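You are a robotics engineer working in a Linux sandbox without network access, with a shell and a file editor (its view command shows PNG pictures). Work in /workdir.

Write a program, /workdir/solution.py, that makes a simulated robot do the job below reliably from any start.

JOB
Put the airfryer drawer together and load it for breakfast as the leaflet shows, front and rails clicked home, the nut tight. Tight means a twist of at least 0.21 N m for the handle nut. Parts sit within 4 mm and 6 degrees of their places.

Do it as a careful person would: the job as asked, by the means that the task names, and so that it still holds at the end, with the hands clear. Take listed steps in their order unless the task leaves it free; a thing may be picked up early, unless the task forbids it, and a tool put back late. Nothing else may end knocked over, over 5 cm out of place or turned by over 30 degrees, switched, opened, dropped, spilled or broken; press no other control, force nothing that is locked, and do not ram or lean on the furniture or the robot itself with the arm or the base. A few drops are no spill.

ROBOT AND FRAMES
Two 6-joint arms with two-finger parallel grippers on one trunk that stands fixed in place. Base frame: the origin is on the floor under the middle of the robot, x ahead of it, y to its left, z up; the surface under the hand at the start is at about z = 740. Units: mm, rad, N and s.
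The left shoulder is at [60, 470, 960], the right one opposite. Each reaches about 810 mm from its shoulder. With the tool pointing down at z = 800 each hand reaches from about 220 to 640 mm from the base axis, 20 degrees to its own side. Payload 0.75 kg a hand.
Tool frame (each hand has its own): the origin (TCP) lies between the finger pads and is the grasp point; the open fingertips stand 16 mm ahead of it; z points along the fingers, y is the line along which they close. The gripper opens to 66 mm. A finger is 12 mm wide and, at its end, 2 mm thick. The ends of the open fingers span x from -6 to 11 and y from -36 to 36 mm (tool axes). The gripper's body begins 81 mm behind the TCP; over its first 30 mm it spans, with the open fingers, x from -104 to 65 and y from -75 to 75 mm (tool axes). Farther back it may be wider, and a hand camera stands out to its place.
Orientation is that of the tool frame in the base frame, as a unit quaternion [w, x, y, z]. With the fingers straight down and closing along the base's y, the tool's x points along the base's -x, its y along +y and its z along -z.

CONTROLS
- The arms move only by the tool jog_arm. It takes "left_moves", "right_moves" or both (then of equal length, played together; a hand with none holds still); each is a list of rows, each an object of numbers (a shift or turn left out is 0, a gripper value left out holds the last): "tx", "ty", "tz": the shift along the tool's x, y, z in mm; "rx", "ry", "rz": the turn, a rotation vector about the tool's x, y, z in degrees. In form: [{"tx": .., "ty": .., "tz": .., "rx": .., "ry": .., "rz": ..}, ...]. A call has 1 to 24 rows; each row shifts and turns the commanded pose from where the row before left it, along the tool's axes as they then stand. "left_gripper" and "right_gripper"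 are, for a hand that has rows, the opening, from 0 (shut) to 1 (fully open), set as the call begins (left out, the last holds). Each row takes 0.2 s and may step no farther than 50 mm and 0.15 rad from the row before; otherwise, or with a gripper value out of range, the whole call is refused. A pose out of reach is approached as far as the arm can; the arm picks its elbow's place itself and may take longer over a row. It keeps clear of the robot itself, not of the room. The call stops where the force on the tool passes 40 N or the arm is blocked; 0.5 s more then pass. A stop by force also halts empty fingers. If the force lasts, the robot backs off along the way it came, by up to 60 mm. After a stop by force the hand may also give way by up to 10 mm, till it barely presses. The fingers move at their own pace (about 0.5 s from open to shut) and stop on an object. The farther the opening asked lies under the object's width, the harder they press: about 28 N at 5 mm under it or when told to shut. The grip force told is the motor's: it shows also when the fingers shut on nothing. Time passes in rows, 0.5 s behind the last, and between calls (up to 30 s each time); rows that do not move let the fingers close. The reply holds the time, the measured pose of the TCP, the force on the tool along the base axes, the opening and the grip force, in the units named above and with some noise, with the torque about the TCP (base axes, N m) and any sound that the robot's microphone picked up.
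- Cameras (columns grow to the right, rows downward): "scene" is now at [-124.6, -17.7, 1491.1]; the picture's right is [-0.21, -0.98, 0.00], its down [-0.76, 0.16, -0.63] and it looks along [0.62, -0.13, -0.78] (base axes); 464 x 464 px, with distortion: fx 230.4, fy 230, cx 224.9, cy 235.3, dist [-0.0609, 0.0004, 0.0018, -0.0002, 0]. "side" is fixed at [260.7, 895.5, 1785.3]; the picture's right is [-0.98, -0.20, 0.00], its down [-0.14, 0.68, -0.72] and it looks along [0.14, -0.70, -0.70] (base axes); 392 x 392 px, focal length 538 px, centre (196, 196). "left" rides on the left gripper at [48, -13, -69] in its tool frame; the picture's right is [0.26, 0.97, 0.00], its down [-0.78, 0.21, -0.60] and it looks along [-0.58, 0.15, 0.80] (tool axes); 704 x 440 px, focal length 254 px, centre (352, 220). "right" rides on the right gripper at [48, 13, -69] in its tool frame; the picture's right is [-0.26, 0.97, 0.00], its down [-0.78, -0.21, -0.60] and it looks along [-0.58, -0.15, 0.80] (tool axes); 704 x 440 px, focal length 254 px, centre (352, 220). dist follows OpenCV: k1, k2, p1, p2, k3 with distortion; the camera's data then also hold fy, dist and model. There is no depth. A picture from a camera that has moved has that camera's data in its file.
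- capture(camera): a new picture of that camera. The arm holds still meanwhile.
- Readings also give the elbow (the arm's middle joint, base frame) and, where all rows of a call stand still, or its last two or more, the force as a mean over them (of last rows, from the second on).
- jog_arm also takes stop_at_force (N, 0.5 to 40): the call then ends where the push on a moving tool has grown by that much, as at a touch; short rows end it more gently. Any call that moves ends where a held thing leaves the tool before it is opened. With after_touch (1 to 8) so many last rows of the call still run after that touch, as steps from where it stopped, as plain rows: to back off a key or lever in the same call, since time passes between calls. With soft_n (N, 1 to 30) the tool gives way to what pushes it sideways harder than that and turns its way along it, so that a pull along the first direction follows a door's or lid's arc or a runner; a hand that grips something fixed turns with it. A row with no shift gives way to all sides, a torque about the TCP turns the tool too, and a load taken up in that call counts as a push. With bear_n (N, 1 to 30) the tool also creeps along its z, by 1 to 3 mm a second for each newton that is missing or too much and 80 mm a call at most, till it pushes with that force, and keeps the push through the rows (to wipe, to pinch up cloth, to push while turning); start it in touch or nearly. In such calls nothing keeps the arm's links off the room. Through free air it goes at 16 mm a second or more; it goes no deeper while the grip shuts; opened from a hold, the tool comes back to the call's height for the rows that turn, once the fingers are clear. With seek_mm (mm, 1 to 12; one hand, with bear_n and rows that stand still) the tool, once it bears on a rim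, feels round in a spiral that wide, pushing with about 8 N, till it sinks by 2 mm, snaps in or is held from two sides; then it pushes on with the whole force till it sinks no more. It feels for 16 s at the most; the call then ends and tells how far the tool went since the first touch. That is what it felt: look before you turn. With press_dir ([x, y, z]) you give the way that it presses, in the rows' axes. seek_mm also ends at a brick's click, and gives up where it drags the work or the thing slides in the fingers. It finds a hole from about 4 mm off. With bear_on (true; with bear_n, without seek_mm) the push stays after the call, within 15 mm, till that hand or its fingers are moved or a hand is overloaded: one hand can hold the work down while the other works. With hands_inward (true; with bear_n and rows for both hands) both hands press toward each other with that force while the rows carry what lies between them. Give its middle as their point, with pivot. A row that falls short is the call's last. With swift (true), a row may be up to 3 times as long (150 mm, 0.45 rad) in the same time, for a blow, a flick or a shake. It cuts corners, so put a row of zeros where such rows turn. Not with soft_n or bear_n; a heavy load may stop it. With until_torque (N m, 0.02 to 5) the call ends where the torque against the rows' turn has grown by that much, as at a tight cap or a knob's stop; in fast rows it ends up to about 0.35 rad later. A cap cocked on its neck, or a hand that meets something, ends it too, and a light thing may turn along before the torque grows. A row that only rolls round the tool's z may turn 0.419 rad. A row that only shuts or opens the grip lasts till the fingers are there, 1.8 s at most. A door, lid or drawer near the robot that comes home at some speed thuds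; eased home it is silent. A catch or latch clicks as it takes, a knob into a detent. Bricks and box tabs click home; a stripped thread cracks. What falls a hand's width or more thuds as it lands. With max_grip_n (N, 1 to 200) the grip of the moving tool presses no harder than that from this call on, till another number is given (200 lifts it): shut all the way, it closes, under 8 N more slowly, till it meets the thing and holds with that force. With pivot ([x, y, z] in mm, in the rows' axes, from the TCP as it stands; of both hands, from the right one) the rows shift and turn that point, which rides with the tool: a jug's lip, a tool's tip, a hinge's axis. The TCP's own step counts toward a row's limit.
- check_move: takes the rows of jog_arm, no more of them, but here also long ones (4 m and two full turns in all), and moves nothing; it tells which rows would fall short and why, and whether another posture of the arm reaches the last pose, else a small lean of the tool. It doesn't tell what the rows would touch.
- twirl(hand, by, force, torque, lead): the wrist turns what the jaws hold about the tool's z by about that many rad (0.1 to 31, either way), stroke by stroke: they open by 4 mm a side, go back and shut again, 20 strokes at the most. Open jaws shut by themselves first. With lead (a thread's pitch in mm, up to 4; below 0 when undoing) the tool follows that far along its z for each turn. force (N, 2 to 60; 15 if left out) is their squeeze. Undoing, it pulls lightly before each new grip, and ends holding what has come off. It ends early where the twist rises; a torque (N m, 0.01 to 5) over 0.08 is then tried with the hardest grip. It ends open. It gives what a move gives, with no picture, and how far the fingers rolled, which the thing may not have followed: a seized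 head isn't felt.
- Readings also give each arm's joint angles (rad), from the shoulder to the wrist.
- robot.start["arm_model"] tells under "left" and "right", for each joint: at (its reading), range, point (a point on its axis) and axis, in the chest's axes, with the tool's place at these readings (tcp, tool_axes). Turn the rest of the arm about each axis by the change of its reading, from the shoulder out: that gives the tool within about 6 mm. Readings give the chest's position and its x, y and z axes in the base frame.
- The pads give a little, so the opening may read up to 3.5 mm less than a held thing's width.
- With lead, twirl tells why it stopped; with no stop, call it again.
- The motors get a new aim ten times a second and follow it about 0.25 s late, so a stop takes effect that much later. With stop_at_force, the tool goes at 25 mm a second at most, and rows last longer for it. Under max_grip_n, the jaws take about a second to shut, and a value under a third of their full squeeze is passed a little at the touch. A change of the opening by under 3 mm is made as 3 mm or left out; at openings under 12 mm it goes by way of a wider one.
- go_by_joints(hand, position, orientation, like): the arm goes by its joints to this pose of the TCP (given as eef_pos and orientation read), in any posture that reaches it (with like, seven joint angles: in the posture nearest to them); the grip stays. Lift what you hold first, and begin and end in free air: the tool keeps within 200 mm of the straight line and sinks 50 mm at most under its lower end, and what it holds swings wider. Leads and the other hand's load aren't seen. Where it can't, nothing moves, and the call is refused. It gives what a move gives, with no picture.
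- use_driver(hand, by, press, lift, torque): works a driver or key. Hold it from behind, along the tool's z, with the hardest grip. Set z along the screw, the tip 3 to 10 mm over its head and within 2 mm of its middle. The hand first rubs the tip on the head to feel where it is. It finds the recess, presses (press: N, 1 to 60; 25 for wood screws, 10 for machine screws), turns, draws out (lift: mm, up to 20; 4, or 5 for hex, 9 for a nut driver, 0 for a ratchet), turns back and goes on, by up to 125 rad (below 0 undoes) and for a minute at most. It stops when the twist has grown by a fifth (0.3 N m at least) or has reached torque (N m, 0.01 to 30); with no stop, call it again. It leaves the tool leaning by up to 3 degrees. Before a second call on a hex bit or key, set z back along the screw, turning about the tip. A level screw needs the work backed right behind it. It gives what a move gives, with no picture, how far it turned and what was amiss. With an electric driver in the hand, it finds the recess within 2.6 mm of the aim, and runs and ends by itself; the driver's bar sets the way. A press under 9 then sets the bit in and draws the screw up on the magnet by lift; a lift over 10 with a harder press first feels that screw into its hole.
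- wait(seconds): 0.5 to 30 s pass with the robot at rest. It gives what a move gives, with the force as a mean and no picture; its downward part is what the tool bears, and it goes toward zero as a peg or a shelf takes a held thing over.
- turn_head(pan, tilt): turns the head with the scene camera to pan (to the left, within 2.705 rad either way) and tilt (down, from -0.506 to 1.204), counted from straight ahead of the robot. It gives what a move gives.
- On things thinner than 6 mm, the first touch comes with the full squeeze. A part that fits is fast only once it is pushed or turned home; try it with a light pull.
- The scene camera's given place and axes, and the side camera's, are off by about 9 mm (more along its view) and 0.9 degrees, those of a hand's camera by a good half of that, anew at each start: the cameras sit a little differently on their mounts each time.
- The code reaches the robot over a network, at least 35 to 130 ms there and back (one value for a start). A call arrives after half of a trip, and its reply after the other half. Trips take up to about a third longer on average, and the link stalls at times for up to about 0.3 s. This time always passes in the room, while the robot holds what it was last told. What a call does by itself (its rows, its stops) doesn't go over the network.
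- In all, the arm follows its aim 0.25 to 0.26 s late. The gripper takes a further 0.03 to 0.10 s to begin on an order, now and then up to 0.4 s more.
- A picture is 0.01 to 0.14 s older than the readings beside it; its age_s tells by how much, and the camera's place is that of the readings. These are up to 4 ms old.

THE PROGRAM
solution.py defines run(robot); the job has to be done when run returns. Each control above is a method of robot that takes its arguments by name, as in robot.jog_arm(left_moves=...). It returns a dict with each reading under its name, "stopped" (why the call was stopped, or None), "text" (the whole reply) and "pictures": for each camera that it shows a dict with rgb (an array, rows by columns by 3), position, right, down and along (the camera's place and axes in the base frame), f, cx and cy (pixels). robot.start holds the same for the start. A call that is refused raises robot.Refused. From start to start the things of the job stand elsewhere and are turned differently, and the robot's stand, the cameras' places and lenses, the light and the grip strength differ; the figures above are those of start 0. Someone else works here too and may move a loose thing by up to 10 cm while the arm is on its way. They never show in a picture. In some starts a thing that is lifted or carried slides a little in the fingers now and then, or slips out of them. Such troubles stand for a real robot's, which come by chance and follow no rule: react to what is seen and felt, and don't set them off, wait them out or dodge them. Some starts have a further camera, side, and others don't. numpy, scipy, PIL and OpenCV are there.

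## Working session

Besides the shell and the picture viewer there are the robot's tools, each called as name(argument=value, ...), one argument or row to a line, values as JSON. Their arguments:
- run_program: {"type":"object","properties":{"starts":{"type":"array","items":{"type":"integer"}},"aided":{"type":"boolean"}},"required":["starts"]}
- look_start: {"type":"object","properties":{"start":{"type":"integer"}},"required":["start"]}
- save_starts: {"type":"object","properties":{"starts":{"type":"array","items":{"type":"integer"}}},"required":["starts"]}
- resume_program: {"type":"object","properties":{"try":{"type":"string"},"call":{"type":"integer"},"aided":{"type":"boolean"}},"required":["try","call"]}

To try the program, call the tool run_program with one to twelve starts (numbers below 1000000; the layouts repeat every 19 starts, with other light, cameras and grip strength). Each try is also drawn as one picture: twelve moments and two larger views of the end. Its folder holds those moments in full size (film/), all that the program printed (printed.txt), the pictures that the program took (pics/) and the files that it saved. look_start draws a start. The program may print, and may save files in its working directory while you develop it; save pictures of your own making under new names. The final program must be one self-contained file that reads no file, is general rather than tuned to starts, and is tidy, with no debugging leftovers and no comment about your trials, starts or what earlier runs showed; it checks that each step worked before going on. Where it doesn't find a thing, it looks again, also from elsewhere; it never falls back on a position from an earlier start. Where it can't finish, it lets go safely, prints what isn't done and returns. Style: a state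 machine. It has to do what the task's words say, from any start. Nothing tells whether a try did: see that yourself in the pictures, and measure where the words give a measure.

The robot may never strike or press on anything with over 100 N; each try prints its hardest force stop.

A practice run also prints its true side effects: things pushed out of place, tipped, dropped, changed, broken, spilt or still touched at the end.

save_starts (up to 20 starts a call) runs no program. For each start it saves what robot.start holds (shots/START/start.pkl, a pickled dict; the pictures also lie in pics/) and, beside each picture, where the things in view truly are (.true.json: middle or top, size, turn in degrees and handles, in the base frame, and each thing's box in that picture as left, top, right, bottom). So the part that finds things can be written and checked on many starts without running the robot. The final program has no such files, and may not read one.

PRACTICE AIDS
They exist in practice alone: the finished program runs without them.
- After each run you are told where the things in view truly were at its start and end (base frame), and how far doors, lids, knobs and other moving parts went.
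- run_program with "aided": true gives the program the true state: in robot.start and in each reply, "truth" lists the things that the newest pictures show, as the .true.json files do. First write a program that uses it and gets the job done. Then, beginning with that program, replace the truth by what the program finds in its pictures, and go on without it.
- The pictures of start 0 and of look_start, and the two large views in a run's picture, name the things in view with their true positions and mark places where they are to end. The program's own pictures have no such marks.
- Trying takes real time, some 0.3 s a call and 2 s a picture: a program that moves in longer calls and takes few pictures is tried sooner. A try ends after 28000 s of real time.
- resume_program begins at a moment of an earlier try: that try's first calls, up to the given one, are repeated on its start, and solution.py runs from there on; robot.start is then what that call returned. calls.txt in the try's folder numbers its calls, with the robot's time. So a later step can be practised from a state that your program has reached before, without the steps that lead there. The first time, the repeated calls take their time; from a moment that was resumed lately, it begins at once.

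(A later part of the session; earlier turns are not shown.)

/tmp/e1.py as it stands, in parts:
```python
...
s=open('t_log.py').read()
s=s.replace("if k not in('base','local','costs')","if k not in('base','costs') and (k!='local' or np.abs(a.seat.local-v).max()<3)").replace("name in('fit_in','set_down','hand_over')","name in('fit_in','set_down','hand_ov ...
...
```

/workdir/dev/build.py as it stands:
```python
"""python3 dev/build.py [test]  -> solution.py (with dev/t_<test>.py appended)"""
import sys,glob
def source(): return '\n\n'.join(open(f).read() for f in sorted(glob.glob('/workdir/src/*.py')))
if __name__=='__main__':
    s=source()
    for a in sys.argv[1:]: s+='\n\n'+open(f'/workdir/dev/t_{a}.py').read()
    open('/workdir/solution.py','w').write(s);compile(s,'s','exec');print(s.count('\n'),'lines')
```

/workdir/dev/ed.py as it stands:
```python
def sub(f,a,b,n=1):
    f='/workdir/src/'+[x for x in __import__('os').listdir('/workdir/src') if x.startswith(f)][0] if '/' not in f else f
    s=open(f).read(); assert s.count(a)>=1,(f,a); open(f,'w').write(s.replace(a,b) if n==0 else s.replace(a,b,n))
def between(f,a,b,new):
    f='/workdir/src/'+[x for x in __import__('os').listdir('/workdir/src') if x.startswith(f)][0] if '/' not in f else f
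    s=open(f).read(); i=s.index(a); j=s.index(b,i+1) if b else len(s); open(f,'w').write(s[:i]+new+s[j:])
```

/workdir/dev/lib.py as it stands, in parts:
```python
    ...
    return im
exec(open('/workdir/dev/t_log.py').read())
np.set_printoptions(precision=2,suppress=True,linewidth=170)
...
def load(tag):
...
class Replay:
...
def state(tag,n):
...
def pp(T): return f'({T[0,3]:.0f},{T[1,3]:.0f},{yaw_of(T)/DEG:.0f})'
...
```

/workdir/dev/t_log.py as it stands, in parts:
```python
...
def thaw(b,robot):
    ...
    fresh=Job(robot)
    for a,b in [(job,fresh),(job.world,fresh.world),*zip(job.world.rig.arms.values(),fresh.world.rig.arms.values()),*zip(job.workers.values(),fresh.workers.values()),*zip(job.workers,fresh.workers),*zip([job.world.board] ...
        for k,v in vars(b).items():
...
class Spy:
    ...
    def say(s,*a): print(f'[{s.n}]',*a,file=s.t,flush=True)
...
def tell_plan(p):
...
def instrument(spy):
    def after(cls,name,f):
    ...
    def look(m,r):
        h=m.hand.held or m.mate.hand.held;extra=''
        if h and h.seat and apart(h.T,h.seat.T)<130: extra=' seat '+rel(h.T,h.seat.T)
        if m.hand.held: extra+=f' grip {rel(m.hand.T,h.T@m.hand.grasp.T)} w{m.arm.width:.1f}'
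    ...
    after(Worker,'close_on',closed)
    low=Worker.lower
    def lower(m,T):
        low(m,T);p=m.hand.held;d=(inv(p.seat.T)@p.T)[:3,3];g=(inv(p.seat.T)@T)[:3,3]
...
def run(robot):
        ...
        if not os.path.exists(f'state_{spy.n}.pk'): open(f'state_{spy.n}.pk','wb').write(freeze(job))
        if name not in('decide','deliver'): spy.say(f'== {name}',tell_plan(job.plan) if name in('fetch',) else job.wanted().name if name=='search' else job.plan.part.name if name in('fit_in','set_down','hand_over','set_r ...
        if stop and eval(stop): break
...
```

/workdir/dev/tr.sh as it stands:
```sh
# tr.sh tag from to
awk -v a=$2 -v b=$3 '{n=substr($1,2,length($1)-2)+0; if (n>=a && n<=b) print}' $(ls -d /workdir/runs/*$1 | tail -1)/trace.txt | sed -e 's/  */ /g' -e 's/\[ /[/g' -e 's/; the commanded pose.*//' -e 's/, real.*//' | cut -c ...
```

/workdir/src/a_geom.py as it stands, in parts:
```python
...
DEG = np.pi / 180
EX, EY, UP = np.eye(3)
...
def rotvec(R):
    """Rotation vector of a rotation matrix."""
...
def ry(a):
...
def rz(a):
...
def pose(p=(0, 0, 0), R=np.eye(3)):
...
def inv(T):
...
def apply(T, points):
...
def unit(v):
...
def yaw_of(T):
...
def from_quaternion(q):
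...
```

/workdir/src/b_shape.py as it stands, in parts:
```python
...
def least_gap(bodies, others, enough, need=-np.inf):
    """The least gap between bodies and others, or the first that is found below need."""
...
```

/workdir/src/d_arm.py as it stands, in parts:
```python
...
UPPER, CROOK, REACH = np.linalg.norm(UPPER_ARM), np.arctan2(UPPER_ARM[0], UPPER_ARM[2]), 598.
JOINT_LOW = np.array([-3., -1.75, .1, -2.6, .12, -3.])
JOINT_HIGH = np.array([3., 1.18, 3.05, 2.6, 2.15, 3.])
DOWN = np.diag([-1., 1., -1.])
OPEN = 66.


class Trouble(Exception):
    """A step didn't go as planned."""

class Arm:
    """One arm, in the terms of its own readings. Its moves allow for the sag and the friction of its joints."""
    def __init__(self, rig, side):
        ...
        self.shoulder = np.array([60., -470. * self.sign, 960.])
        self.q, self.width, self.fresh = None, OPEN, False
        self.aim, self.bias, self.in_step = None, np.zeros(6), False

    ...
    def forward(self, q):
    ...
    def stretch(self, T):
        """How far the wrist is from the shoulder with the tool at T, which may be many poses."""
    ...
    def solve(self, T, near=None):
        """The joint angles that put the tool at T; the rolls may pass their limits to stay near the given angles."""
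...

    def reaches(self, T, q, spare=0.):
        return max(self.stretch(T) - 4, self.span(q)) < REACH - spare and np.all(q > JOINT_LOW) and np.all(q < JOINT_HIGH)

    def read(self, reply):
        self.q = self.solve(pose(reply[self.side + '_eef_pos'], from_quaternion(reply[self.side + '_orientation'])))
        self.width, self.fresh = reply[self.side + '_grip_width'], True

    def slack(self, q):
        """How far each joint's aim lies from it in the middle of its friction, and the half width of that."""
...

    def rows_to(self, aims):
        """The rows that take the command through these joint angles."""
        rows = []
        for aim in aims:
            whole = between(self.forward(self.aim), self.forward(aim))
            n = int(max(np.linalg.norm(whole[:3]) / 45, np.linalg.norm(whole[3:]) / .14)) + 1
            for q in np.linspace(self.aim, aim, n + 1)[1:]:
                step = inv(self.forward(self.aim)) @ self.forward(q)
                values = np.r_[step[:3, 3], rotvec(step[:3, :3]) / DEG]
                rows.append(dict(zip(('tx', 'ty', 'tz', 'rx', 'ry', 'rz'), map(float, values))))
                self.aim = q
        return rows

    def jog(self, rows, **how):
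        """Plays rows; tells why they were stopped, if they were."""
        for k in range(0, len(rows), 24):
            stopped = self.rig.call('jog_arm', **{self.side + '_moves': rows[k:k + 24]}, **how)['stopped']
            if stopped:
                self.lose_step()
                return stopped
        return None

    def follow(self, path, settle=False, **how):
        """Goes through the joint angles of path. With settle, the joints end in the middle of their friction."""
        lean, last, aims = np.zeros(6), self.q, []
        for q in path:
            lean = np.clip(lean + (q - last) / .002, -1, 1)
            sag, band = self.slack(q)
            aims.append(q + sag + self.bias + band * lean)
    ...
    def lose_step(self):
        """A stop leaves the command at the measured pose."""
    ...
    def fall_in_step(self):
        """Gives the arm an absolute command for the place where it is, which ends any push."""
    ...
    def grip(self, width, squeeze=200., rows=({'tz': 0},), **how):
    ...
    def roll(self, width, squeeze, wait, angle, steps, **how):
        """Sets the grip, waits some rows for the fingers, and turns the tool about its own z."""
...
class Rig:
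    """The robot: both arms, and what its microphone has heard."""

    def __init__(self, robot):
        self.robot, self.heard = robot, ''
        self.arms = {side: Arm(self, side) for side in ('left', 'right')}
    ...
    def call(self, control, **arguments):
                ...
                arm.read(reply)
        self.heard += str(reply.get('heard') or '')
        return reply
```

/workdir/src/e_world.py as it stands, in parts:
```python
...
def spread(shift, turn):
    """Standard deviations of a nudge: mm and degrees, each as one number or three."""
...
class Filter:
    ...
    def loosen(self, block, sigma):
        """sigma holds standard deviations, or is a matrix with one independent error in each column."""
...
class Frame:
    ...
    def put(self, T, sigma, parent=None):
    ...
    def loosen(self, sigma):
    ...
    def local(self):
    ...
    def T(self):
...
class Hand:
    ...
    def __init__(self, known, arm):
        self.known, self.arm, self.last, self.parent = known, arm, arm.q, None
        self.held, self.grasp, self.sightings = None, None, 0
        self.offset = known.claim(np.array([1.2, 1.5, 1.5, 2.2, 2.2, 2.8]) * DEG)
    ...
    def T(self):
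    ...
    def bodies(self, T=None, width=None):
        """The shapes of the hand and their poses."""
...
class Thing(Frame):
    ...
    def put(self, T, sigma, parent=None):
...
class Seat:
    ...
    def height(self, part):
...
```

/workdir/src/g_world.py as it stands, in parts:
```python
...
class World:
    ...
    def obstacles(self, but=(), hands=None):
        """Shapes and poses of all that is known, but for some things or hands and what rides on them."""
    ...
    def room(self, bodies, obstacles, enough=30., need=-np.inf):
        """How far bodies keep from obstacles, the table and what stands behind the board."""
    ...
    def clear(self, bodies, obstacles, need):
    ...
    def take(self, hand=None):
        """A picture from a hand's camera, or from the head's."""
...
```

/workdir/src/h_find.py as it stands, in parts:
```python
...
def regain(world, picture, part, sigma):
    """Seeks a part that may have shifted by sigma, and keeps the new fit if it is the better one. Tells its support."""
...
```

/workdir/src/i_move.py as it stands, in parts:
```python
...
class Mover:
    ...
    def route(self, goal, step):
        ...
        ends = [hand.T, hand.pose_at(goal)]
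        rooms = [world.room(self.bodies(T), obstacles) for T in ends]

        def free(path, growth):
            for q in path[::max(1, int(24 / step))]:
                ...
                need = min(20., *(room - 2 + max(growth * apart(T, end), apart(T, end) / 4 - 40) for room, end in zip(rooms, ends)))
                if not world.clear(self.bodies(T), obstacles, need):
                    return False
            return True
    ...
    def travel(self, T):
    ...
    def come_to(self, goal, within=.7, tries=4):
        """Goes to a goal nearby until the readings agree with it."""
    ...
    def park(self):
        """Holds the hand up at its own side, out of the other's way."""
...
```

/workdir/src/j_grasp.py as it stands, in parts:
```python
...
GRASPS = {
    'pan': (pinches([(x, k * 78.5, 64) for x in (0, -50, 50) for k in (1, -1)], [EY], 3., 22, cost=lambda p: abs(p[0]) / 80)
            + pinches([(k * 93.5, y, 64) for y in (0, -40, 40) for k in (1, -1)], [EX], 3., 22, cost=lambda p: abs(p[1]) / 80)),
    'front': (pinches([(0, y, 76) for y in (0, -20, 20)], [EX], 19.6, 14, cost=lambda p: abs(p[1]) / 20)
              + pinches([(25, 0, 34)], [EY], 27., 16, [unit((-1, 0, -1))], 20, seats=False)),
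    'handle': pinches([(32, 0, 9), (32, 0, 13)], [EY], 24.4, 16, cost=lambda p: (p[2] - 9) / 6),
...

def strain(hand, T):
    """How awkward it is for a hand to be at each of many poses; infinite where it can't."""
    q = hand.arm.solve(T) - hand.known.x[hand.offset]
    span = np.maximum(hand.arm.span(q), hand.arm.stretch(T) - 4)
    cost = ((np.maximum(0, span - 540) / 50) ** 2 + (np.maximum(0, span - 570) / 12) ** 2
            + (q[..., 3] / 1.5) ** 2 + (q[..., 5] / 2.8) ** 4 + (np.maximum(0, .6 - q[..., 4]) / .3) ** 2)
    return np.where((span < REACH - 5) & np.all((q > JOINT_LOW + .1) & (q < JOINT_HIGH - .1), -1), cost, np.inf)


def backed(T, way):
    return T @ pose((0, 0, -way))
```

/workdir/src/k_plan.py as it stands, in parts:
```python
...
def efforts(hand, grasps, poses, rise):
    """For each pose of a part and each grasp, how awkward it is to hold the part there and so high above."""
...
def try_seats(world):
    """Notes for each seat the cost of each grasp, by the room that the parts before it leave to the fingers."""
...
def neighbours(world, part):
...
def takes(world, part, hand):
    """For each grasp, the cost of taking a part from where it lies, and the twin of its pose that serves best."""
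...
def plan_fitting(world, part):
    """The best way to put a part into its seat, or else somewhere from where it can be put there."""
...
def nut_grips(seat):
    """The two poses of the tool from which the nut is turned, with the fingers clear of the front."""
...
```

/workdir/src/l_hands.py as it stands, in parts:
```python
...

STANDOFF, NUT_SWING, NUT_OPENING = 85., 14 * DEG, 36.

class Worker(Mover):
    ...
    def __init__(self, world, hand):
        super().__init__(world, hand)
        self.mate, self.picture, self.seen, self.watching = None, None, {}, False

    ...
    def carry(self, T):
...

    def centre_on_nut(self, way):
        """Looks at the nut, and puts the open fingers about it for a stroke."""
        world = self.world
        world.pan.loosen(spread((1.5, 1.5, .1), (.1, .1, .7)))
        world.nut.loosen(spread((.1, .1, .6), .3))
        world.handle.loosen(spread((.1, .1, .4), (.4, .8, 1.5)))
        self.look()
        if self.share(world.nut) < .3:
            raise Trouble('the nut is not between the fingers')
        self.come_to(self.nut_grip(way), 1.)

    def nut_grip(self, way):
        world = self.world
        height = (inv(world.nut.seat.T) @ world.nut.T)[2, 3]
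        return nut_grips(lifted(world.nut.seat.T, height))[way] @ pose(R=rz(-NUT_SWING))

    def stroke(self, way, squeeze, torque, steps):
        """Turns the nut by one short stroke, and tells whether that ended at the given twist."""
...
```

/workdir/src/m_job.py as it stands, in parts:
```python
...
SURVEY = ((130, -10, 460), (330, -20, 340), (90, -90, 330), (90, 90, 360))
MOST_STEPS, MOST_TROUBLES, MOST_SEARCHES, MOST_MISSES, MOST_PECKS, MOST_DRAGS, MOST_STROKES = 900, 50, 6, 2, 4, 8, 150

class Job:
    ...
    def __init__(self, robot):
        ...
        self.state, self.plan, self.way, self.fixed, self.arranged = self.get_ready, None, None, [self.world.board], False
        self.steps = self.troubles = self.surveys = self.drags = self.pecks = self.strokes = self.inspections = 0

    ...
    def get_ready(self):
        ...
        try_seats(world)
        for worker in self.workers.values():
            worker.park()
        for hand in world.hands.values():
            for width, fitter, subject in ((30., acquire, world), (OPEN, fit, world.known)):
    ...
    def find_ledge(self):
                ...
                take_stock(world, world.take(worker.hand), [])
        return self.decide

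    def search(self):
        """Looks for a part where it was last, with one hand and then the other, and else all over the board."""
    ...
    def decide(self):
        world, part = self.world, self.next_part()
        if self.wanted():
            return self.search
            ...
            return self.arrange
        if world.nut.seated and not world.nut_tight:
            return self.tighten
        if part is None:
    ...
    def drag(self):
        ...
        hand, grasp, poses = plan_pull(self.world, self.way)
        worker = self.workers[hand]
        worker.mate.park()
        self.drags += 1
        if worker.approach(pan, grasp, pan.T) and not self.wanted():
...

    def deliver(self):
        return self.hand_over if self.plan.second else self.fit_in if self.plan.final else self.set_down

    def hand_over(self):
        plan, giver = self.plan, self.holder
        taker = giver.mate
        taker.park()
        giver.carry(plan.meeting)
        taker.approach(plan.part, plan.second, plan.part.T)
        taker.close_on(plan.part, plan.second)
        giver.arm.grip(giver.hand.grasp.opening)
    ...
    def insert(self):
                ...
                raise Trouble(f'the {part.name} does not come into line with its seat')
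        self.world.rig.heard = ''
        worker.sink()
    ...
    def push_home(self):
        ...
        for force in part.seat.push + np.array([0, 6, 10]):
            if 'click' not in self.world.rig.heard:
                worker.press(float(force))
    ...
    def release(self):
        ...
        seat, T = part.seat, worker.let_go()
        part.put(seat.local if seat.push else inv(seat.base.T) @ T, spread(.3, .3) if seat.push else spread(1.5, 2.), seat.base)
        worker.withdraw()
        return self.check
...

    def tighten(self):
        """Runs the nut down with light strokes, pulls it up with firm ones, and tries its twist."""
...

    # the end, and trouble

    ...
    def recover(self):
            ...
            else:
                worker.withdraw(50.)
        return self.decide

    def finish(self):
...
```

View /workdir/view/s.png

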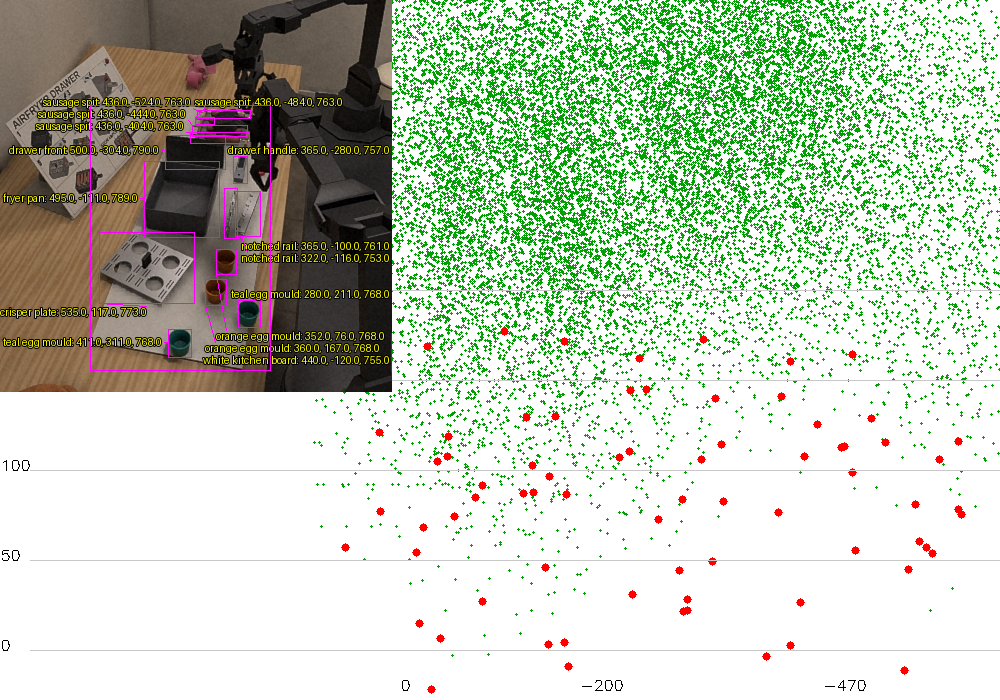

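```bash
cd /workdir/dev; export OMP_NUM_THREADS=1 OPENBLAS_NUM_THREADS=1 PYTHONPATH=.:$PYTHONPATH; cat ../src/b_shape.py; cat > tmp.py <<'E'
from lib import *
from scipy.optimize import differential_evolution as de
good,bad=pickle.load(open('/tmp/body.pk','rb'));arm=Arm(None,'right')
good=[q for q in good if arm.forward(q)[0,3]<345];bad=[b for a,b,t in bad]
P=np.array([(x,y,-90) for x in (-104,-48,8,65) for y in (-75,-25,25,75) if abs(x+20)>60 or abs(y)>60]+[(x,y,-170) for x in(-50,50) for y in (-55,55)]+[(0,k*y,z) for k in(1,-1) for y,z in((35,16),(65,-40))]);print(len(P))
X=np.array([apply(arm.forward(q),P) for q in good+bad]);y=np.r_[np.zeros(len(good)),np.ones(len(bad))]>0
def gapf(p,X):
    a=np.maximum(X[...,0]-p[0],X[...,2]-p[1]);b=np.maximum(np.hypot(X[...,0]-60,X[...,1]+470)-p[2],X[...,2]-p[3])
    return np.minimum(a,b).min(1)
def loss(p):
    g=gapf(p,X);return np.sum(np.where(y,3/(1+np.exp(-g/5)),1/(1+np.exp(g/5))))
r=de(loss,[(50,200),(800,1200),(40,150),(850,1200)],seed=0,maxiter=40,tol=1e-3);g=gapf(r.x,X)
print(r.x,'missed',np.sort(g[y&(g>0)]).round(),'false',np.sort(g[~y&(g<0)]).round(),len(good))
R=Replay('028_start200')
for e in R.log:
    if e[0] in (202,204,206,210,212): print(gapf(r.x,apply(pose(e[3]['right_eef_pos'],from_quaternion(e[3]['right_orientation'])),P)[None]))
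E
python3 tmp.py
```

```text
# ---------------------------------------------------------------- shapes

def box(x0, x1, y0, y1, z0, z1):
    return np.array(list(itertools.product((x0, x1), (y0, y1), (z0, z1))), float)


def ring(r, z, x=0., y=0., n=28):
    a = np.arange(n) * 2 * np.pi / n
    return np.c_[x + r * np.cos(a), y + r * np.sin(a), np.full(n, float(z))]


def lathe(*steps, x=0., y=0., n=28):
    return np.vstack([ring(r, z, x, y, n) for r, z in steps])


def round_rectangle(a, b, r, z, n=5):
    t = np.linspace(0, np.pi / 2, n)
    return np.vstack([np.c_[sx * (a - r) + r * np.cos(t + k * np.pi / 2), sy * (b - r) + r * np.sin(t + k * np.pi / 2),
                            np.full(n, float(z))] for k, (sx, sy) in enumerate(((1, 1), (-1, 1), (-1, -1), (1, -1)))])


def rectangle(x0, x1, y0, y1, z):
    return np.array([(x0, y0, z), (x1, y0, z), (x1, y1, z), (x0, y1, z)], float)


def planes_of(points):
    eq = ConvexHull(points).equations
    return eq[np.unique(np.round(eq, 4), axis=0, return_index=True)[1]]


def hull_edges(points):
    """The edges of a convex solid: two ends and the normals of two faces."""
    points = np.asarray(points, float)
    hull = ConvexHull(points)
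    for f, (corners, beside) in enumerate(zip(hull.simplices, hull.neighbors)):
        for k, g in enumerate(beside):
            n1, n2 = hull.equations[f, :3], hull.equations[g, :3]
            if g > f and n1 @ n2 < .99999:
                yield (*points[np.sort(np.delete(corners, k))], n1, n2)


class Shape:
    """A part as convex solids that hide what lies behind them, and as edges sampled in points.

    Each sample has the normals of its two faces, and a tone: -1 where the part is darker than what
    lies beyond the edge, 1 where it is lighter, 0 where either may be."""

    def __init__(self, step=3.):
        self.step, self.solids, self.corners, self.skin, self.rows, self.views = step, [], [], [], [], {}

    def _sample(self, a, b, n1, n2, sharp, tone, weight):
        length = np.linalg.norm(b - a)
        n = max(1, int(round(length / self.step)))
        for k in range(n):
            self.rows.append(np.r_[a + (b - a) * (k + .5) / n, (b - a) / length, n1, n2, sharp, tone, weight, length / n])

    def block(self, points):
        """A convex solid whose edges aren't looked for."""
        self.solids.append(planes_of(points))
        self.corners.append(np.asarray(points, float))
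        self.skin += [np.linspace(a, b, int(np.linalg.norm(b - a) / self.step) + 2) for a, b, _, _ in hull_edges(points)]
        return self

    def outline(self, points, tone=0, crease=.5, weight=1., seam=None):
        """The edges of a convex solid that hides nothing, but for those at the height of a seam."""
        for a, b, n1, n2 in hull_edges(points):
            if not a[2] == b[2] == seam:
                self._sample(a, b, n1, n2, crease * (n1 @ n2 < .6), tone, weight)
        return self

    def solid(self, points, **how):
        return self.block(points).outline(points, **how)

    def mark(self, loop, normal=UP, tone=0, weight=1.):
        """A convex loop on a face: a hole's rim or a patch of another colour."""
        loop, normal = np.asarray(loop, float), np.asarray(normal, float)
        for a, b in zip(loop, np.roll(loop, -1, 0)):
            out = unit(np.cross(b - a, normal))
            out *= np.sign(out @ (a - loop.mean(0)))
            self._sample(a, b, normal, out, -1, tone, weight)
        return self

    def done(self):
        rows = np.array(self.rows).reshape(-1, 16)
        buried = np.zeros(len(rows), bool)
        for eq in self.solids:
            for own, other in ((rows[:, 6:9], rows[:, 9:12]), (rows[:, 9:12], rows[:, 6:9])):
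                beyond = rows[:, :3] + .6 * unit(other - own * np.sum(own * other, 1, keepdims=True)) - .03 * own
                depth = (beyond @ eq[:, :3].T + eq[:, 3]).max(1)
                flush = (depth < 0) & (((beyond + .15 * own) @ eq[:, :3].T + eq[:, 3]).max(1) > 0)
                buried |= flush & (rows[:, 12] >= 0)
            buried |= (rows[:, :3] @ eq[:, :3].T + eq[:, 3]).max(1) < -.1
        rows = rows[~buried]
        self.point, self.along, self.n1, self.n2 = (rows[:, k:k + 3] for k in (0, 3, 6, 9))
        self.sharp, self.tone, self.weight, self.length = rows[:, 12:].T
        self.balls = [(c.mean(0), np.linalg.norm(c - c.mean(0), axis=1).max()) for c in self.corners]
        self.all, skin = np.vstack(self.corners), np.vstack(self.skin)
        self.skin = skin[np.unique(np.round(skin / (.6 * self.step)), axis=0, return_index=True)[1]]
        self.low, self.high = self.all.min(0), self.all.max(0)
        self.centre, self.half = (self.low + self.high) / 2, (self.high - self.low) / 2
        self.radius = np.linalg.norm(self.all - self.centre, axis=1).max()
        return self

    def hides(self, eye, points, margin=-.25):
        """Which points lie behind this shape as seen from eye (all in the shape's frame)."""
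        hidden = np.zeros(len(points), bool)
        ray = points - eye
        way = unit(ray)
        for eq, (centre, radius) in zip(self.solids, self.balls):
            near = np.flatnonzero(np.linalg.norm(np.cross(way, centre - eye), axis=1) < radius + abs(margin))
            if len(near):
                start, slope = eq[:, :3] @ eye + eq[:, 3] - margin, ray[near] @ eq[:, :3].T
                t = -start / np.where(np.abs(slope) < 1e-9, 1e-9, slope)
                enter = np.where(slope <= -1e-9, t, 0).max(1)
                leave = np.where(slope > -1e-9, t, 1).min(1)
                hidden[near] |= np.maximum(enter, 0) < np.minimum(leave, 1)
        return hidden

    def distance(self, points):
        """About how far points (in the shape's frame) lie outside it."""
        return np.min([(points @ eq[:, :3].T + eq[:, 3]).max(1) for eq in self.solids], axis=0)


def gap(a, A, b, B, enough=30.):
    """About how far two shapes at the poses A and B are apart, or at least enough."""
    least, T = enough, inv(B) @ A
    if np.linalg.norm(np.maximum(np.abs(apply(T, a.centre) - b.centre) - b.half, 0)) < a.radius + enough:
        for one, other, T in ((a, b, T), (b, a, inv(T))):
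            if np.all(np.abs(apply(T, one.centre) - other.centre) < other.half + np.abs(T[:3, :3]) @ one.half + least):
                points = apply(T, one.skin)
                points = points[np.all(np.abs(points - other.centre) < other.half + max(least, 0), 1)]
                if len(points):
                    least = min(least, other.distance(points).min())
    return least


def close_pairs(bodies, others, enough):
    """The pairs of bodies whose bounding balls come nearer than enough."""
    if len(others):
        centres = np.array([T[:3, :3] @ shape.centre + T[:3, 3] for shape, T in others])
        radii = np.array([shape.radius for shape, _ in others]) + enough
        for shape, T in bodies:
            for k in np.flatnonzero(np.linalg.norm(centres - apply(T, shape.centre), axis=1) < radii + shape.radius):
                yield (shape, T, *others[k])


def least_gap(bodies, others, enough, need=-np.inf):
    """The least gap between bodies and others, or the first that is found below need."""
    for pair in close_pairs(bodies, others, enough):
        enough = gap(*pair, enough)
        if enough < need:
            break
    return enough
20
[185.39 830.14  98.79 939.63] missed [ 0.  3.  6.  7.  7.  7.  8. 22.] false [-32. -28. -27. -21. -19. -18. -18. -17. -17. -17. -15. -13. -13. -11. -10.  -9.  -9.  -9.  -8.  -7.  -6.  -6.  -5.  -5.  -5.  -5.  -5.  -4.  -4.  -3.  -3.  -2.  -2.
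  -1.  -1.  -1.] 2068
[4.8]
[-10.96]
[-12.71]
[-8.26]
[15.26]
```

```bash
cd /workdir/dev; python3 - <<'E'
from ed import *
# trunk
sub('d_',"OPEN = 66.\n","""OPEN = 66.
HAND_POINTS = np.array([(x, y, -90) for x in (-104, -48, 8, 65) for y in (-75, -25, 25, 75) if abs(x + 20) > 60 or abs(y) > 60]
                       + [(x, y, -170) for x in (-50, 50) for y in (-55, 55)]
                       + [(0, k * y, z) for k in (1, -1) for y, z in ((35, 16), (65, -40))], float)
""")
sub('d_',"    def reaches(self, T, q, spare=0.):\n        return max(self.stretch(T) - 4, self.span(q)) < REACH - spare and np.all(q > JOINT_LOW) and np.all(q < JOINT_HIGH)\n",
'''    def trunk_gap(self, T):
        """How far the hand keeps from the robot's trunk and the arm's pedestal with the tool at T, which may be many poses."""
        X = HAND_POINTS @ T[..., :3, :3].swapaxes(-1, -2) + T[..., None, :3, 3]
        trunk = np.maximum(X[..., 0] - 185, X[..., 2] - 830)
        pedestal = np.maximum(np.linalg.norm(X[..., :2] - self.shoulder[:2], axis=-1) - 99, X[..., 2] - 940)
        return np.minimum(trunk, pedestal).min(-1)

    def reaches(self, T, q, spare=0.):
        return (max(self.stretch(T) - 4, self.span(q)) < REACH - spare and np.all(q > JOINT_LOW) and np.all(q < JOINT_HIGH)
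                and self.trunk_gap(T) > 3 * spare)
''')
between('d_',"    def rows_to(","    def follow(",'''    def rows_to(self, aims):
        """The rows that take the command through these joint angles."""
        rows, aims = [], aims[::-1]
        while aims:
            step = inv(self.forward(self.aim)) @ self.forward(aims[-1])
            shift, turn = step[:3, 3], rotvec(step[:3, :3])
            n = int(max(np.linalg.norm(shift) / 45, np.linalg.norm(turn) / .14)) + 1
            if n > 1:
                aims += list(np.linspace(aims[-1], self.aim, n + 1)[1:-1])
            else:
                rows.append(dict(zip(('tx', 'ty', 'tz', 'rx', 'ry', 'rz'), map(float, np.r_[shift, turn / DEG]))))
                self.aim = aims.pop()
        return rows

    def jog(self, rows, **how):
        """Plays rows; tells why they were stopped or fell short, if they did."""
        for k in range(0, len(rows), 24):
            reply = self.rig.call('jog_arm', **{self.side + '_moves': rows[k:k + 24]}, **how)
            if reply['stopped']:
                self.lose_step()
                return reply['stopped']
            if 'out of reach' in reply['text']:
                self.lose_step()
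                self.fall_in_step()
                return 'the pose is out of reach'
        return None

''')
sub('d_',"        self.width, self.fresh = reply[self.side + '_grip_width'], True\n","""        self.width, self.fresh = reply[self.side + '_grip_width'], True
        self.twist = -self.forward(self.q)[:3, 2] @ reply[self.side + '_wrist_torque']
""")
sub('d_',"self.q, self.width, self.fresh = None, OPEN, False","self.q, self.width, self.twist, self.fresh = None, OPEN, 0., False")
sub('d_','''    """The robot: both arms, and what its microphone has heard."""''','''    """The robot: both arms, and whether its microphone has heard a catch take."""''')
sub('d_',"self.robot, self.heard = robot, ''","self.robot, self.clicked = robot, False")
sub('d_',"        self.heard += str(reply.get('heard') or '')\n","        self.clicked |= any(sound in str(reply.get('heard')) for sound in ('snap', 'click'))\n")
sub('m_',"self.world.rig.heard = ''","self.world.rig.clicked = False")
sub('m_',"if 'click' not in self.world.rig.heard:","if not self.world.rig.clicked:",0)
# strain
between('j_',"def strain(","def backed(",'''def strain(hand, T):
    """How awkward it is for a hand to be at each of many poses; infinite where it can't. Poses like those at which
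    it has met trouble count as awkward too."""
    arm = hand.arm
    q = arm.solve(T) - hand.known.x[hand.offset]
    span, trunk = np.maximum(arm.span(q), arm.stretch(T) - 4), np.full(T.shape[:-2], np.inf)
    usable = (span < REACH - 5) & np.all((q > JOINT_LOW + .1) & (q < JOINT_HIGH - .1), -1)
    near = usable & (np.minimum(T[..., 0, 3], T[..., 0, 3] - 170 * T[..., 0, 2]) < 320)
    trunk[near] = arm.trunk_gap(T[near])
    cost = ((np.maximum(0, span - 540) / 50) ** 2 + (np.maximum(0, span - 570) / 12) ** 2 + (np.maximum(0, 30 - trunk) / 12) ** 2
            + (q[..., 3] / 1.5) ** 2 + (q[..., 5] / 2.8) ** 4 + (np.maximum(0, .6 - q[..., 4]) / .3) ** 2)
    for bad in hand.shunned:
        cost += 2 * np.exp(-np.sum(np.square((T - bad)[..., :3, :] / [.7, .7, .7, 70]), (-1, -2)))
    return np.where(usable & (trunk > 0), cost, np.inf)


''')
sub('e_',"self.held, self.grasp, self.sightings = None, None, 0","self.held, self.grasp, self.sightings, self.shunned = None, None, 0, []")
sub('i_',"""                if not world.clear(self.bodies(T), obstacles, need):
""","""                if self.arm.trunk_gap(T) < trunk or not world.clear(self.bodies(T), obstacles, need):
""")
sub('i_',"""        rooms = [world.room(self.bodies(T), obstacles) for T in ends]
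""","""        rooms = [world.room(self.bodies(T), obstacles) for T in ends]
        trunk = min(15., self.arm.trunk_gap(np.array(ends)).min() - 4)
""")
# nut
between('l_',"    def stroke(",None,'''    def stroke(self, way, firm):
        """Turns the nut by one short stroke, and tells the twist that it bore. A light stroke slips on a nut that is down."""
        arm, swing = self.arm, 2 * NUT_SWING
        stopped = arm.roll(0, 200., 4, swing, 10, until_torque=NUT_LIMIT) if firm else arm.roll(0, 15., 5, swing, 2)
        if stopped:
            arm.grip(NUT_OPENING)
            self.centre_on_nut(way)
            return NUT_LIMIT * ('torque' in stopped)
        twist = arm.twist
        if arm.roll(NUT_OPENING, 200., 2, -swing, 2):
            raise Trouble('the fingers caught beside the nut')
        self.frictions.append(-arm.twist)
        return twist - np.mean(self.frictions)
''')
sub('l_',"STANDOFF, NUT_SWING, NUT_OPENING = 85., 14 * DEG, 36.","STANDOFF, NUT_SWING, NUT_OPENING, NUT_TIGHT, NUT_LIMIT = 85., 14 * DEG, 36., .24, .34")
sub('l_',"self.mate, self.picture, self.seen, self.watching = None, None, {}, False","self.mate, self.picture, self.seen, self.watching, self.frictions = None, None, {}, False, []")
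between('l_',"    def centre_on_nut(","    def stroke(",'''    def centre_on_nut(self, way):
        """Looks at the nut, and puts the open fingers about it for a stroke."""
        world = self.world
        world.pan.loosen(spread((1.5, 1.5, .1), (.1, .1, .7)))
        world.nut.loosen(spread((.15, .15, .7), .3))
        world.handle.loosen(spread((.1, .1, .4), (.4, .8, 1.5)))
        self.look()
        if self.share(world.nut) < .55 and regain(world, self.picture, world.nut, spread((1.5, 1.5, 3.), 1.)) < .3:
            raise Trouble('the nut is not between the fingers')
        self.come_to(self.nut_grip(way), 1.)

    def nut_grip(self, way):
        nut = self.world.nut
        return nut_grips(pose(nut.T[:3, 3], nut.seat.T[:3, :3]))[way] @ pose(R=rz(-NUT_SWING))

''')
between('m_',"    def tighten(","    # the end, and trouble",'''    def reach_nut(self):
        """Puts the fingers of the hand that is best placed about the nut."""
        grips = nut_grips(self.world.nut.seat.T)
        options = [(cost, worker, way) for hand, worker in self.workers.items() for way, cost in enumerate(strain(hand, grips))]
        _, worker, way = min(options, key=lambda option: option[0])
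        self.active, self.nut_way, self.twists = worker, way, []
        worker.mate.park()
        worker.arm.grip(NUT_OPENING)
        worker.travel(backed(worker.nut_grip(way), 45))
        worker.look()
        worker.come_to(backed(worker.nut_grip(way), 25), 1.)
        worker.advance(worker.nut_grip(way), 5.)
        return self.run_down

    def run_down(self):
        """Runs the nut down with light strokes; a firm one after every few tells whether it is down."""
        worker, way, nut = self.active, self.nut_way, self.world.nut
        worker.centre_on_nut(way)
        twists = [worker.stroke(way, firm) for firm in (False, False, False, False, True)]
        self.strokes += len(twists)
        down = nut.seat.height(nut) < -2.5 and (twists[-1] > .15 or np.median(twists) > .1)
        return self.pull_up if down or self.strokes > MOST_STROKES - 40 else self.run_down

    def pull_up(self):
        """Goes on with firm strokes until the nut has borne its twist in a row of them."""
        worker, world = self.active, self.world
        worker.centre_on_nut(self.nut_way)
        self.twists.append(worker.stroke(self.nut_way, True))
        self.strokes += 1
        world.nut_tight = len(self.twists) >= 14 and np.median(self.twists[-7:]) > NUT_TIGHT
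        if not world.nut_tight and self.strokes < MOST_STROKES:
            return self.pull_up
        worker.withdraw()
        return self.decide

''')
sub('m_',"        if world.nut.seated and not world.nut_tight:\n            return self.tighten","        if world.nut.seated and not world.nut_tight and self.strokes < MOST_STROKES:\n            return self.reach_nut")
sub('m_',"900, 50, 6, 2, 4, 8, 150","900, 50, 6, 2, 4, 8, 160")
sub('m_',"        self.steps = self.troubles","        self.active, self.nut_way, self.twists = None, 0, []\n        self.steps = self.troubles")
# release
sub('m_',"""        part.put(seat.local if seat.push else inv(seat.base.T) @ T, spread(.3, .3) if seat.push else spread(1.5, 2.), seat.base)
""","""        local, sigma = (seat.local, spread(.3, .3)) if seat.push else (inv(seat.base.T) @ T, spread(1.5, 2.))
        if seat.base is self.world.front:
            local[:2, 3], sigma[:2] = seat.local[:2, 3], .5
        part.put(local, sigma, seat.base)
""")
# recover
sub('m_',"""        for worker in self.workers.values():
            hand = worker.hand
            if hand.held is self.world.pan:""","""        if self.active:
            self.active.hand.shunned.append(self.active.hand.T)
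        self.active = None
        for worker in self.workers.values():
            hand = worker.hand
            if hand.held is self.world.pan:""")
sub('m_',"""            else:
                worker.withdraw(50.)
""","""            elif not self.world.clear(hand.bodies(), self.world.obstacles(but=[hand]), 25):
                worker.withdraw(50.)
""")
sub('m_',"""        world, part = self.world, self.next_part()
        if self.wanted():""","""        world, part, self.active = self.world, self.next_part(), None
        if self.wanted():""")
sub('m_',"""        worker = self.workers[hand]
        worker.mate.park()
        self.drags += 1""","""        worker = self.active = self.workers[hand]
        worker.mate.park()
        self.drags += 1""")
sub('m_',"""            return self.decide
        nearly_home""","""            return self.decide
        self.active = worker
        nearly_home""")
sub('m_',"""    def deliver(self):
""","""    def deliver(self):
        self.active = self.holder
""")
sub('m_',"""        taker = giver.mate
        taker.park()
        giver.carry(plan.meeting)
""","""        taker = giver.mate
        taker.park()
        giver.carry(plan.meeting)
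        self.active = taker
""")
sub('/workdir/dev/t_log.py',"if name not in('decide','deliver'):","if name not in('decide','deliver','run_down','pull_up'):")
sub('/workdir/dev/t_log.py',"    low=Worker.lower\n","""    def stroked(m,r,way,firm):
        if firm: spy.say(f'  firm {r:.2f} height {m.world.nut.seat.height(m.world.nut):.1f} handle {yaw_of(m.world.handle.local)/DEG:.1f}')
    after(Worker,'stroke',stroked)
    low=Worker.lower
""")
sub('/workdir/dev/t_log.py',"        h=m.hand.held or m.mate.hand.held;extra=''\n","        if spy.job.state.__name__ in('run_down','pull_up') and m.share(m.world.nut)>.55: return\n        h=m.hand.held or m.mate.hand.held;extra=''\n")
E
cd ..; python3 dev/build.py log; cd dev; sh tr.sh 028_start206 60 280 170 | grep -v "look" | head -50
```

```text
2790 lines
[71] closed 27.3 [-0.8 0. -0.3] rot[0. -0.3 -0. ]
[73] == set_down nut (176 s
[81] == arrange (187 s
[81] == arrange (187 s
[81] == fetch rail cost 2.6 left tilt 0 at [0. 0. 11.] to [401. 324.9] (187 s
[93] closed 9.8 [0.3 0. -0.5] rot[0. 0.3 0. ]
[95] == set_down rail (219 s
[106] == arrange (238 s
[106] == fetch rail cost 7.5 right tilt -10 at [-40. -2.5 13. ] > 10 to [403.6 478.4] (238 s
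[113] !! fetch: the rail is no longer before the fingers
[113] == recover (258 s
[115] == search rail (264 s
[121] == arrange (278 s
[121] == fetch rail cost 8.2 left tilt 0 at [40. -2.5 13. ] > -30 to [592. -154.6] (278 s
[135] closed 25.1 [-0.4 -0. -0.4] rot[-0. -0.1 -0. ]
[137] == hand_over rail (310 s
[149] closed 10.0 [-0.1 -0. -0.4] rot[-0. -0.2 0. ]
[154] == set_down rail (343 s
[163] == arrange (362 s
[163] == drag (362 s
[176] closed 2.7 [-0.5 0. -0.6] rot[0. 0.1 -0. ]
[181] == search pan (406 s
[184] == arrange (412 s
[184] == drag (412 s
[193] closed 2.7 [1.1 -0. -0.2] rot[-0. -0.1 0. ]
[197] == search pan (441 s
[200] == arrange (447 s
[200] == drag (447 s
[212] closed 2.9 [0.2 0. -0.2] rot[0. 0.3 -0. ]
[216] == search pan (484 s
[219] == arrange (490 s
[219] == drag (490 s
[230] closed 2.9 [0.2 -0. -0.2] rot[-0. 0. -0.]
[233] == search pan (520 s
[238] == arrange (533 s
[238] == drag (533 s
[250] closed 2.9 [0.2 -0. -0.5] rot[-0. 0.2 0. ]
[253] == search pan (567 s
[256] == arrange (572 s
[256] !! decide: there is no way to put the front in
[256] == recover (572 s
[258] == arrange (579 s
[258] !! decide: there is no way to put the front in
[258] == recover (579 s
[260] == arrange (585 s
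[260] !! decide: there is no way to put the front in
[260] == recover (585 s
[262] == arrange (590 s
[262] !! decide: there is no way to put the front in
[262] == recover (590 s
```

```bash
cd /workdir/dev; export OMP_NUM_THREADS=1 OPENBLAS_NUM_THREADS=1 PYTHONPATH=.:$PYTHONPATH; cat lay.py | head -30; cat > tmp.py <<'E'
from lib import *
job,R=state('028_start206',256);w=job.world;try_seats(w);p=w.front
print(pp(w.pan.T),p.T.round(2),p.found)
G=GRASPS['front']
for h in w.hands.values():
    e=efforts(h,G,[p.T],35)[0];c,_=takes(w,p,h)
    print(h.arm.side,[(g.tilt,round(float(a),1),round(float(b),1)) for g,a,b in zip(G,e,c) if not g.seats])
    for g in G[-10:]:
        T=p.T@g.T;print(g.tilt,h.arm.stretch(T).round(),h.arm.solve(T).round(1),[round(least_gap(h.bodies(T,g.opening),[b],6),1) for b in [(p.shape,p.T),(w.board.shape,w.board.T)]],round(least_gap(h.bodies(T,g.opening),neighbours(w,p),6),1))
E
python3 tmp.py;  python3 show.py 028_start206 255 | tail -1; python3 -c "
import cv2;a=cv2.imread('/workdir/view/s.png');import glob;b=cv2.imread(sorted(glob.glob('/workdir/runs/028_start206/film/*'))[-1]);print(b.shape,sorted(glob.glob('/workdir/runs/028_start206/film/*'))[-4:])"
```

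```text
from lib import *
def layout(s):
    T=truth_of(s);out=[]
    for t in T:
        if not any(o['name']==t['name'] and np.linalg.norm(np.subtract(o['centre'],t['centre']))<3 for o in out): out.append(t)
    return out
if __name__=='__main__':
  ims=[]
  for s in range(19):
    im=np.full((330,620,3),255,np.uint8);f=.5
    P=lambda x,y:(int(310-y*f),int(400-x*f))
    for sy in(470,-470):
        for r,c in((585,(200,200,200)),(700,(225,225,225))): cv2.circle(im,P(60,sy),int(r*f),c,1)
    for t in layout(s):
        c=t['centre'];a,b=t['size'][:2];R=rz(t['yaw']*DEG)[:2,:2]
        if t['name']=='notched rail' and t['tilt']>45: b=26
        if t['name']=='drawer front' and t['tilt']>45: a=84
        pts=np.array([(-a,-b),(a,-b),(a,b),(-a,b)])/2@R.T+c[:2]
        col={'teal':(0,150,150),'orange':(255,130,0),'handle':(255,0,0),'sausage':(255,130,150),'notched':(0,0,255),'crisper':(0,160,0)}.get(t['name'].split()[0],(0,0,0))
        if 'mould' in t['name']: cv2.circle(im,P(*c[:2]),12,col,1+(t['tilt']>8))
        else: cv2.polylines(im,[np.array([P(*p) for p in pts])],True,col,1+(t['tilt']>45))
        if t['name'] in('fryer pan','drawer front','drawer handle'): cv2.arrowedLine(im,P(*c[:2]),P(*(c[:2]+R[:,0]*a/2)),col,1)
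    cv2.putText(im,str(s),(5,20),0,.7,(0,0,0),2);ims.append(im)
  ims.append(ims[0]*0+255)
  for k in (0,1):
    A=ims[10*k:10*k+10];cv2.imwrite(f'/workdir/view/lay{k}.png',np.vstack([np.hstack(A[2*i:2*i+2]) for i in range(5)])[...,::-1])
(368,11,155) [[ -0.     0.93   0.36 543.38]
 [ -0.    -0.36   0.93 -95.4 ]
 [  1.     0.     0.   758.02]
 [  0.     0.     0.     1.  ]] True
left [(-20, inf, inf), (-10, inf, inf), (0, inf, inf), (10, inf, inf), (20, inf, inf), (-20, inf, inf), (-10, inf, inf), (0, inf, inf), (10, inf, inf), (20, inf, inf)]
-20 674.0 [-0.6  1.5  0.2 -1.1  1.3  1.6] [6, 6] 6
-10 674.0 [-0.6  1.5  0.2 -1.   1.3  1.5] [6, 6] 6
0 678.0 [-0.6  1.4  0.2 -0.8  1.4  1.4] [6, 6] 6
10 685.0 [-0.7  1.4  0.2 -0.6  1.4  1.3] [6, 6] 6
20 695.0 [-0.7  1.4  0.2 -0.4  1.4  1.3] [6, 6] 6
-20 694.0 [-0.7  1.4  0.2 -0.4  1.4 -1.9] [6, 6] 6
-10 684.0 [-0.7  1.4  0.2 -0.6  1.4 -1.8] [6, 6] 6
0 678.0 [-0.6  1.4  0.2 -0.8  1.4 -1.7] [6, 6] 6
10 674.0 [-0.6  1.5  0.2 -1.   1.3 -1.6] [6, np.float64(1.1)] 6
20 674.0 [-0.6  1.5  0.2 -1.1  1.3 -1.5] [6, np.float64(-6.3)] 6
right [(-20, inf, inf), (-10, inf, inf), (0, inf, inf), (10, inf, inf), (20, inf, inf), (-20, inf, inf), (-10, inf, inf), (0, inf, inf), (10, inf, inf), (20, inf, inf)]
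-20 816.0 [ 0.8  1.5  0.2 -0.6  2.5  2.5] [6, 6] 6
-10 796.0 [ 0.8  1.4  0.2 -0.5  2.4  2.5] [6, 6] 6
0 773.0 [ 0.8  1.4  0.2 -0.4  2.2  2.6] [6, 6] 6
10 747.0 [ 0.8  1.4  0.2 -0.3  2.1  2.6] [6, 6] 6
20 718.0 [ 0.7  1.4  0.2 -0.2  2.   2.6] [6, 6] 6
-20 720.0 [ 0.7  1.4  0.2 -0.2  2.  -0.5] [6, 6] 6
-10 749.0 [ 0.8  1.4  0.2 -0.3  2.1 -0.5] [6, 6] 6
0 775.0 [ 0.8  1.4  0.2 -0.4  2.2 -0.5] [6, 6] 6
10 798.0 [ 0.8  1.4  0.2 -0.5  2.4 -0.6] [6, np.float64(1.1)] 6
20 817.0 [ 0.8  1.5  0.2 -0.6  2.5 -0.7] [6, np.float64(-6.3)] 6
(400, 640, 3) ['/workdir/runs/028_start206/film/08_331s.png', '/workdir/runs/028_start206/film/09_418s.png', '/workdir/runs/028_start206/film/10_517s.png', '/workdir/runs/028_start206/film/11_602s.png']Traceback (most recent call last):
  File "/workdir/dev/show.py", line 7, in <module>
    n=max(c for c in C if c<=n);w,p=R.at(n)
                                    ~~~~^^^
  File "/workdir/dev/lib.py", line 51, in at
    return w,w.take(w.hands.get(name))
             ~~~~~~^^^^^^^^^^^^^^^^^^^
  File "/workdir/src/g_world.py", line 69, in take
    data = self.rig.call('capture', camera=name)['pictures'][name]
           ~~~~~~~~~~~~~^^^^^^^^^^^^^^^^^^^^^^^^
  File "/workdir/src/d_arm.py", line 187, in call
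    self.clicked |= any(sound in str(reply.get('heard')) for sound in ('snap', 'click'))
    ^^^^^^^^^^^^
AttributeError: 'Rig' object has no attribute 'clicked'
```

```bash
cd /workdir/dev; export OMP_NUM_THREADS=1 OPENBLAS_NUM_THREADS=1 PYTHONPATH=.:$PYTHONPATH; python3 - <<'E'
from ed import *
sub('/workdir/dev/t_log.py',"for a,b in [(job,fresh),(job.world,fresh.world),","for a,b in [(job,fresh),(job.world,fresh.world),(job.world.rig,fresh.world.rig),")
sub('j_',"+ pinches([(25, 0, 34)], [EY], 27., 16, [unit((-1, 0, -1))], 20, seats=False)),","+ pinches([(25, 0, 34)], [EY], 27., 16, [ry(-15 * DEG) @ -EX], seats=False)),")
E
cat > tmp.py <<'E'
from lib import *
job,R=state('028_start206',256);w=job.world;try_seats(w);p=w.front
print([g.T[:3,2].round(2) for g in GRASPS['front'][-11:]][::5])
t=time.time();pl=plan_fitting(w,p);print(tell_plan(pl),time.time()-t)
E
python3 tmp.py; cd ..; python3 dev/build.py log
```

```text
[array([-0.82,  0.  ,  0.57]), array([-0.97,  0.  , -0.26]), array([-0.42,  0.  , -0.91])]
front cost 6.3 right tilt -40 at [25.  0. 34.] > 0 final 0.5196456909179688
2790 lines
```

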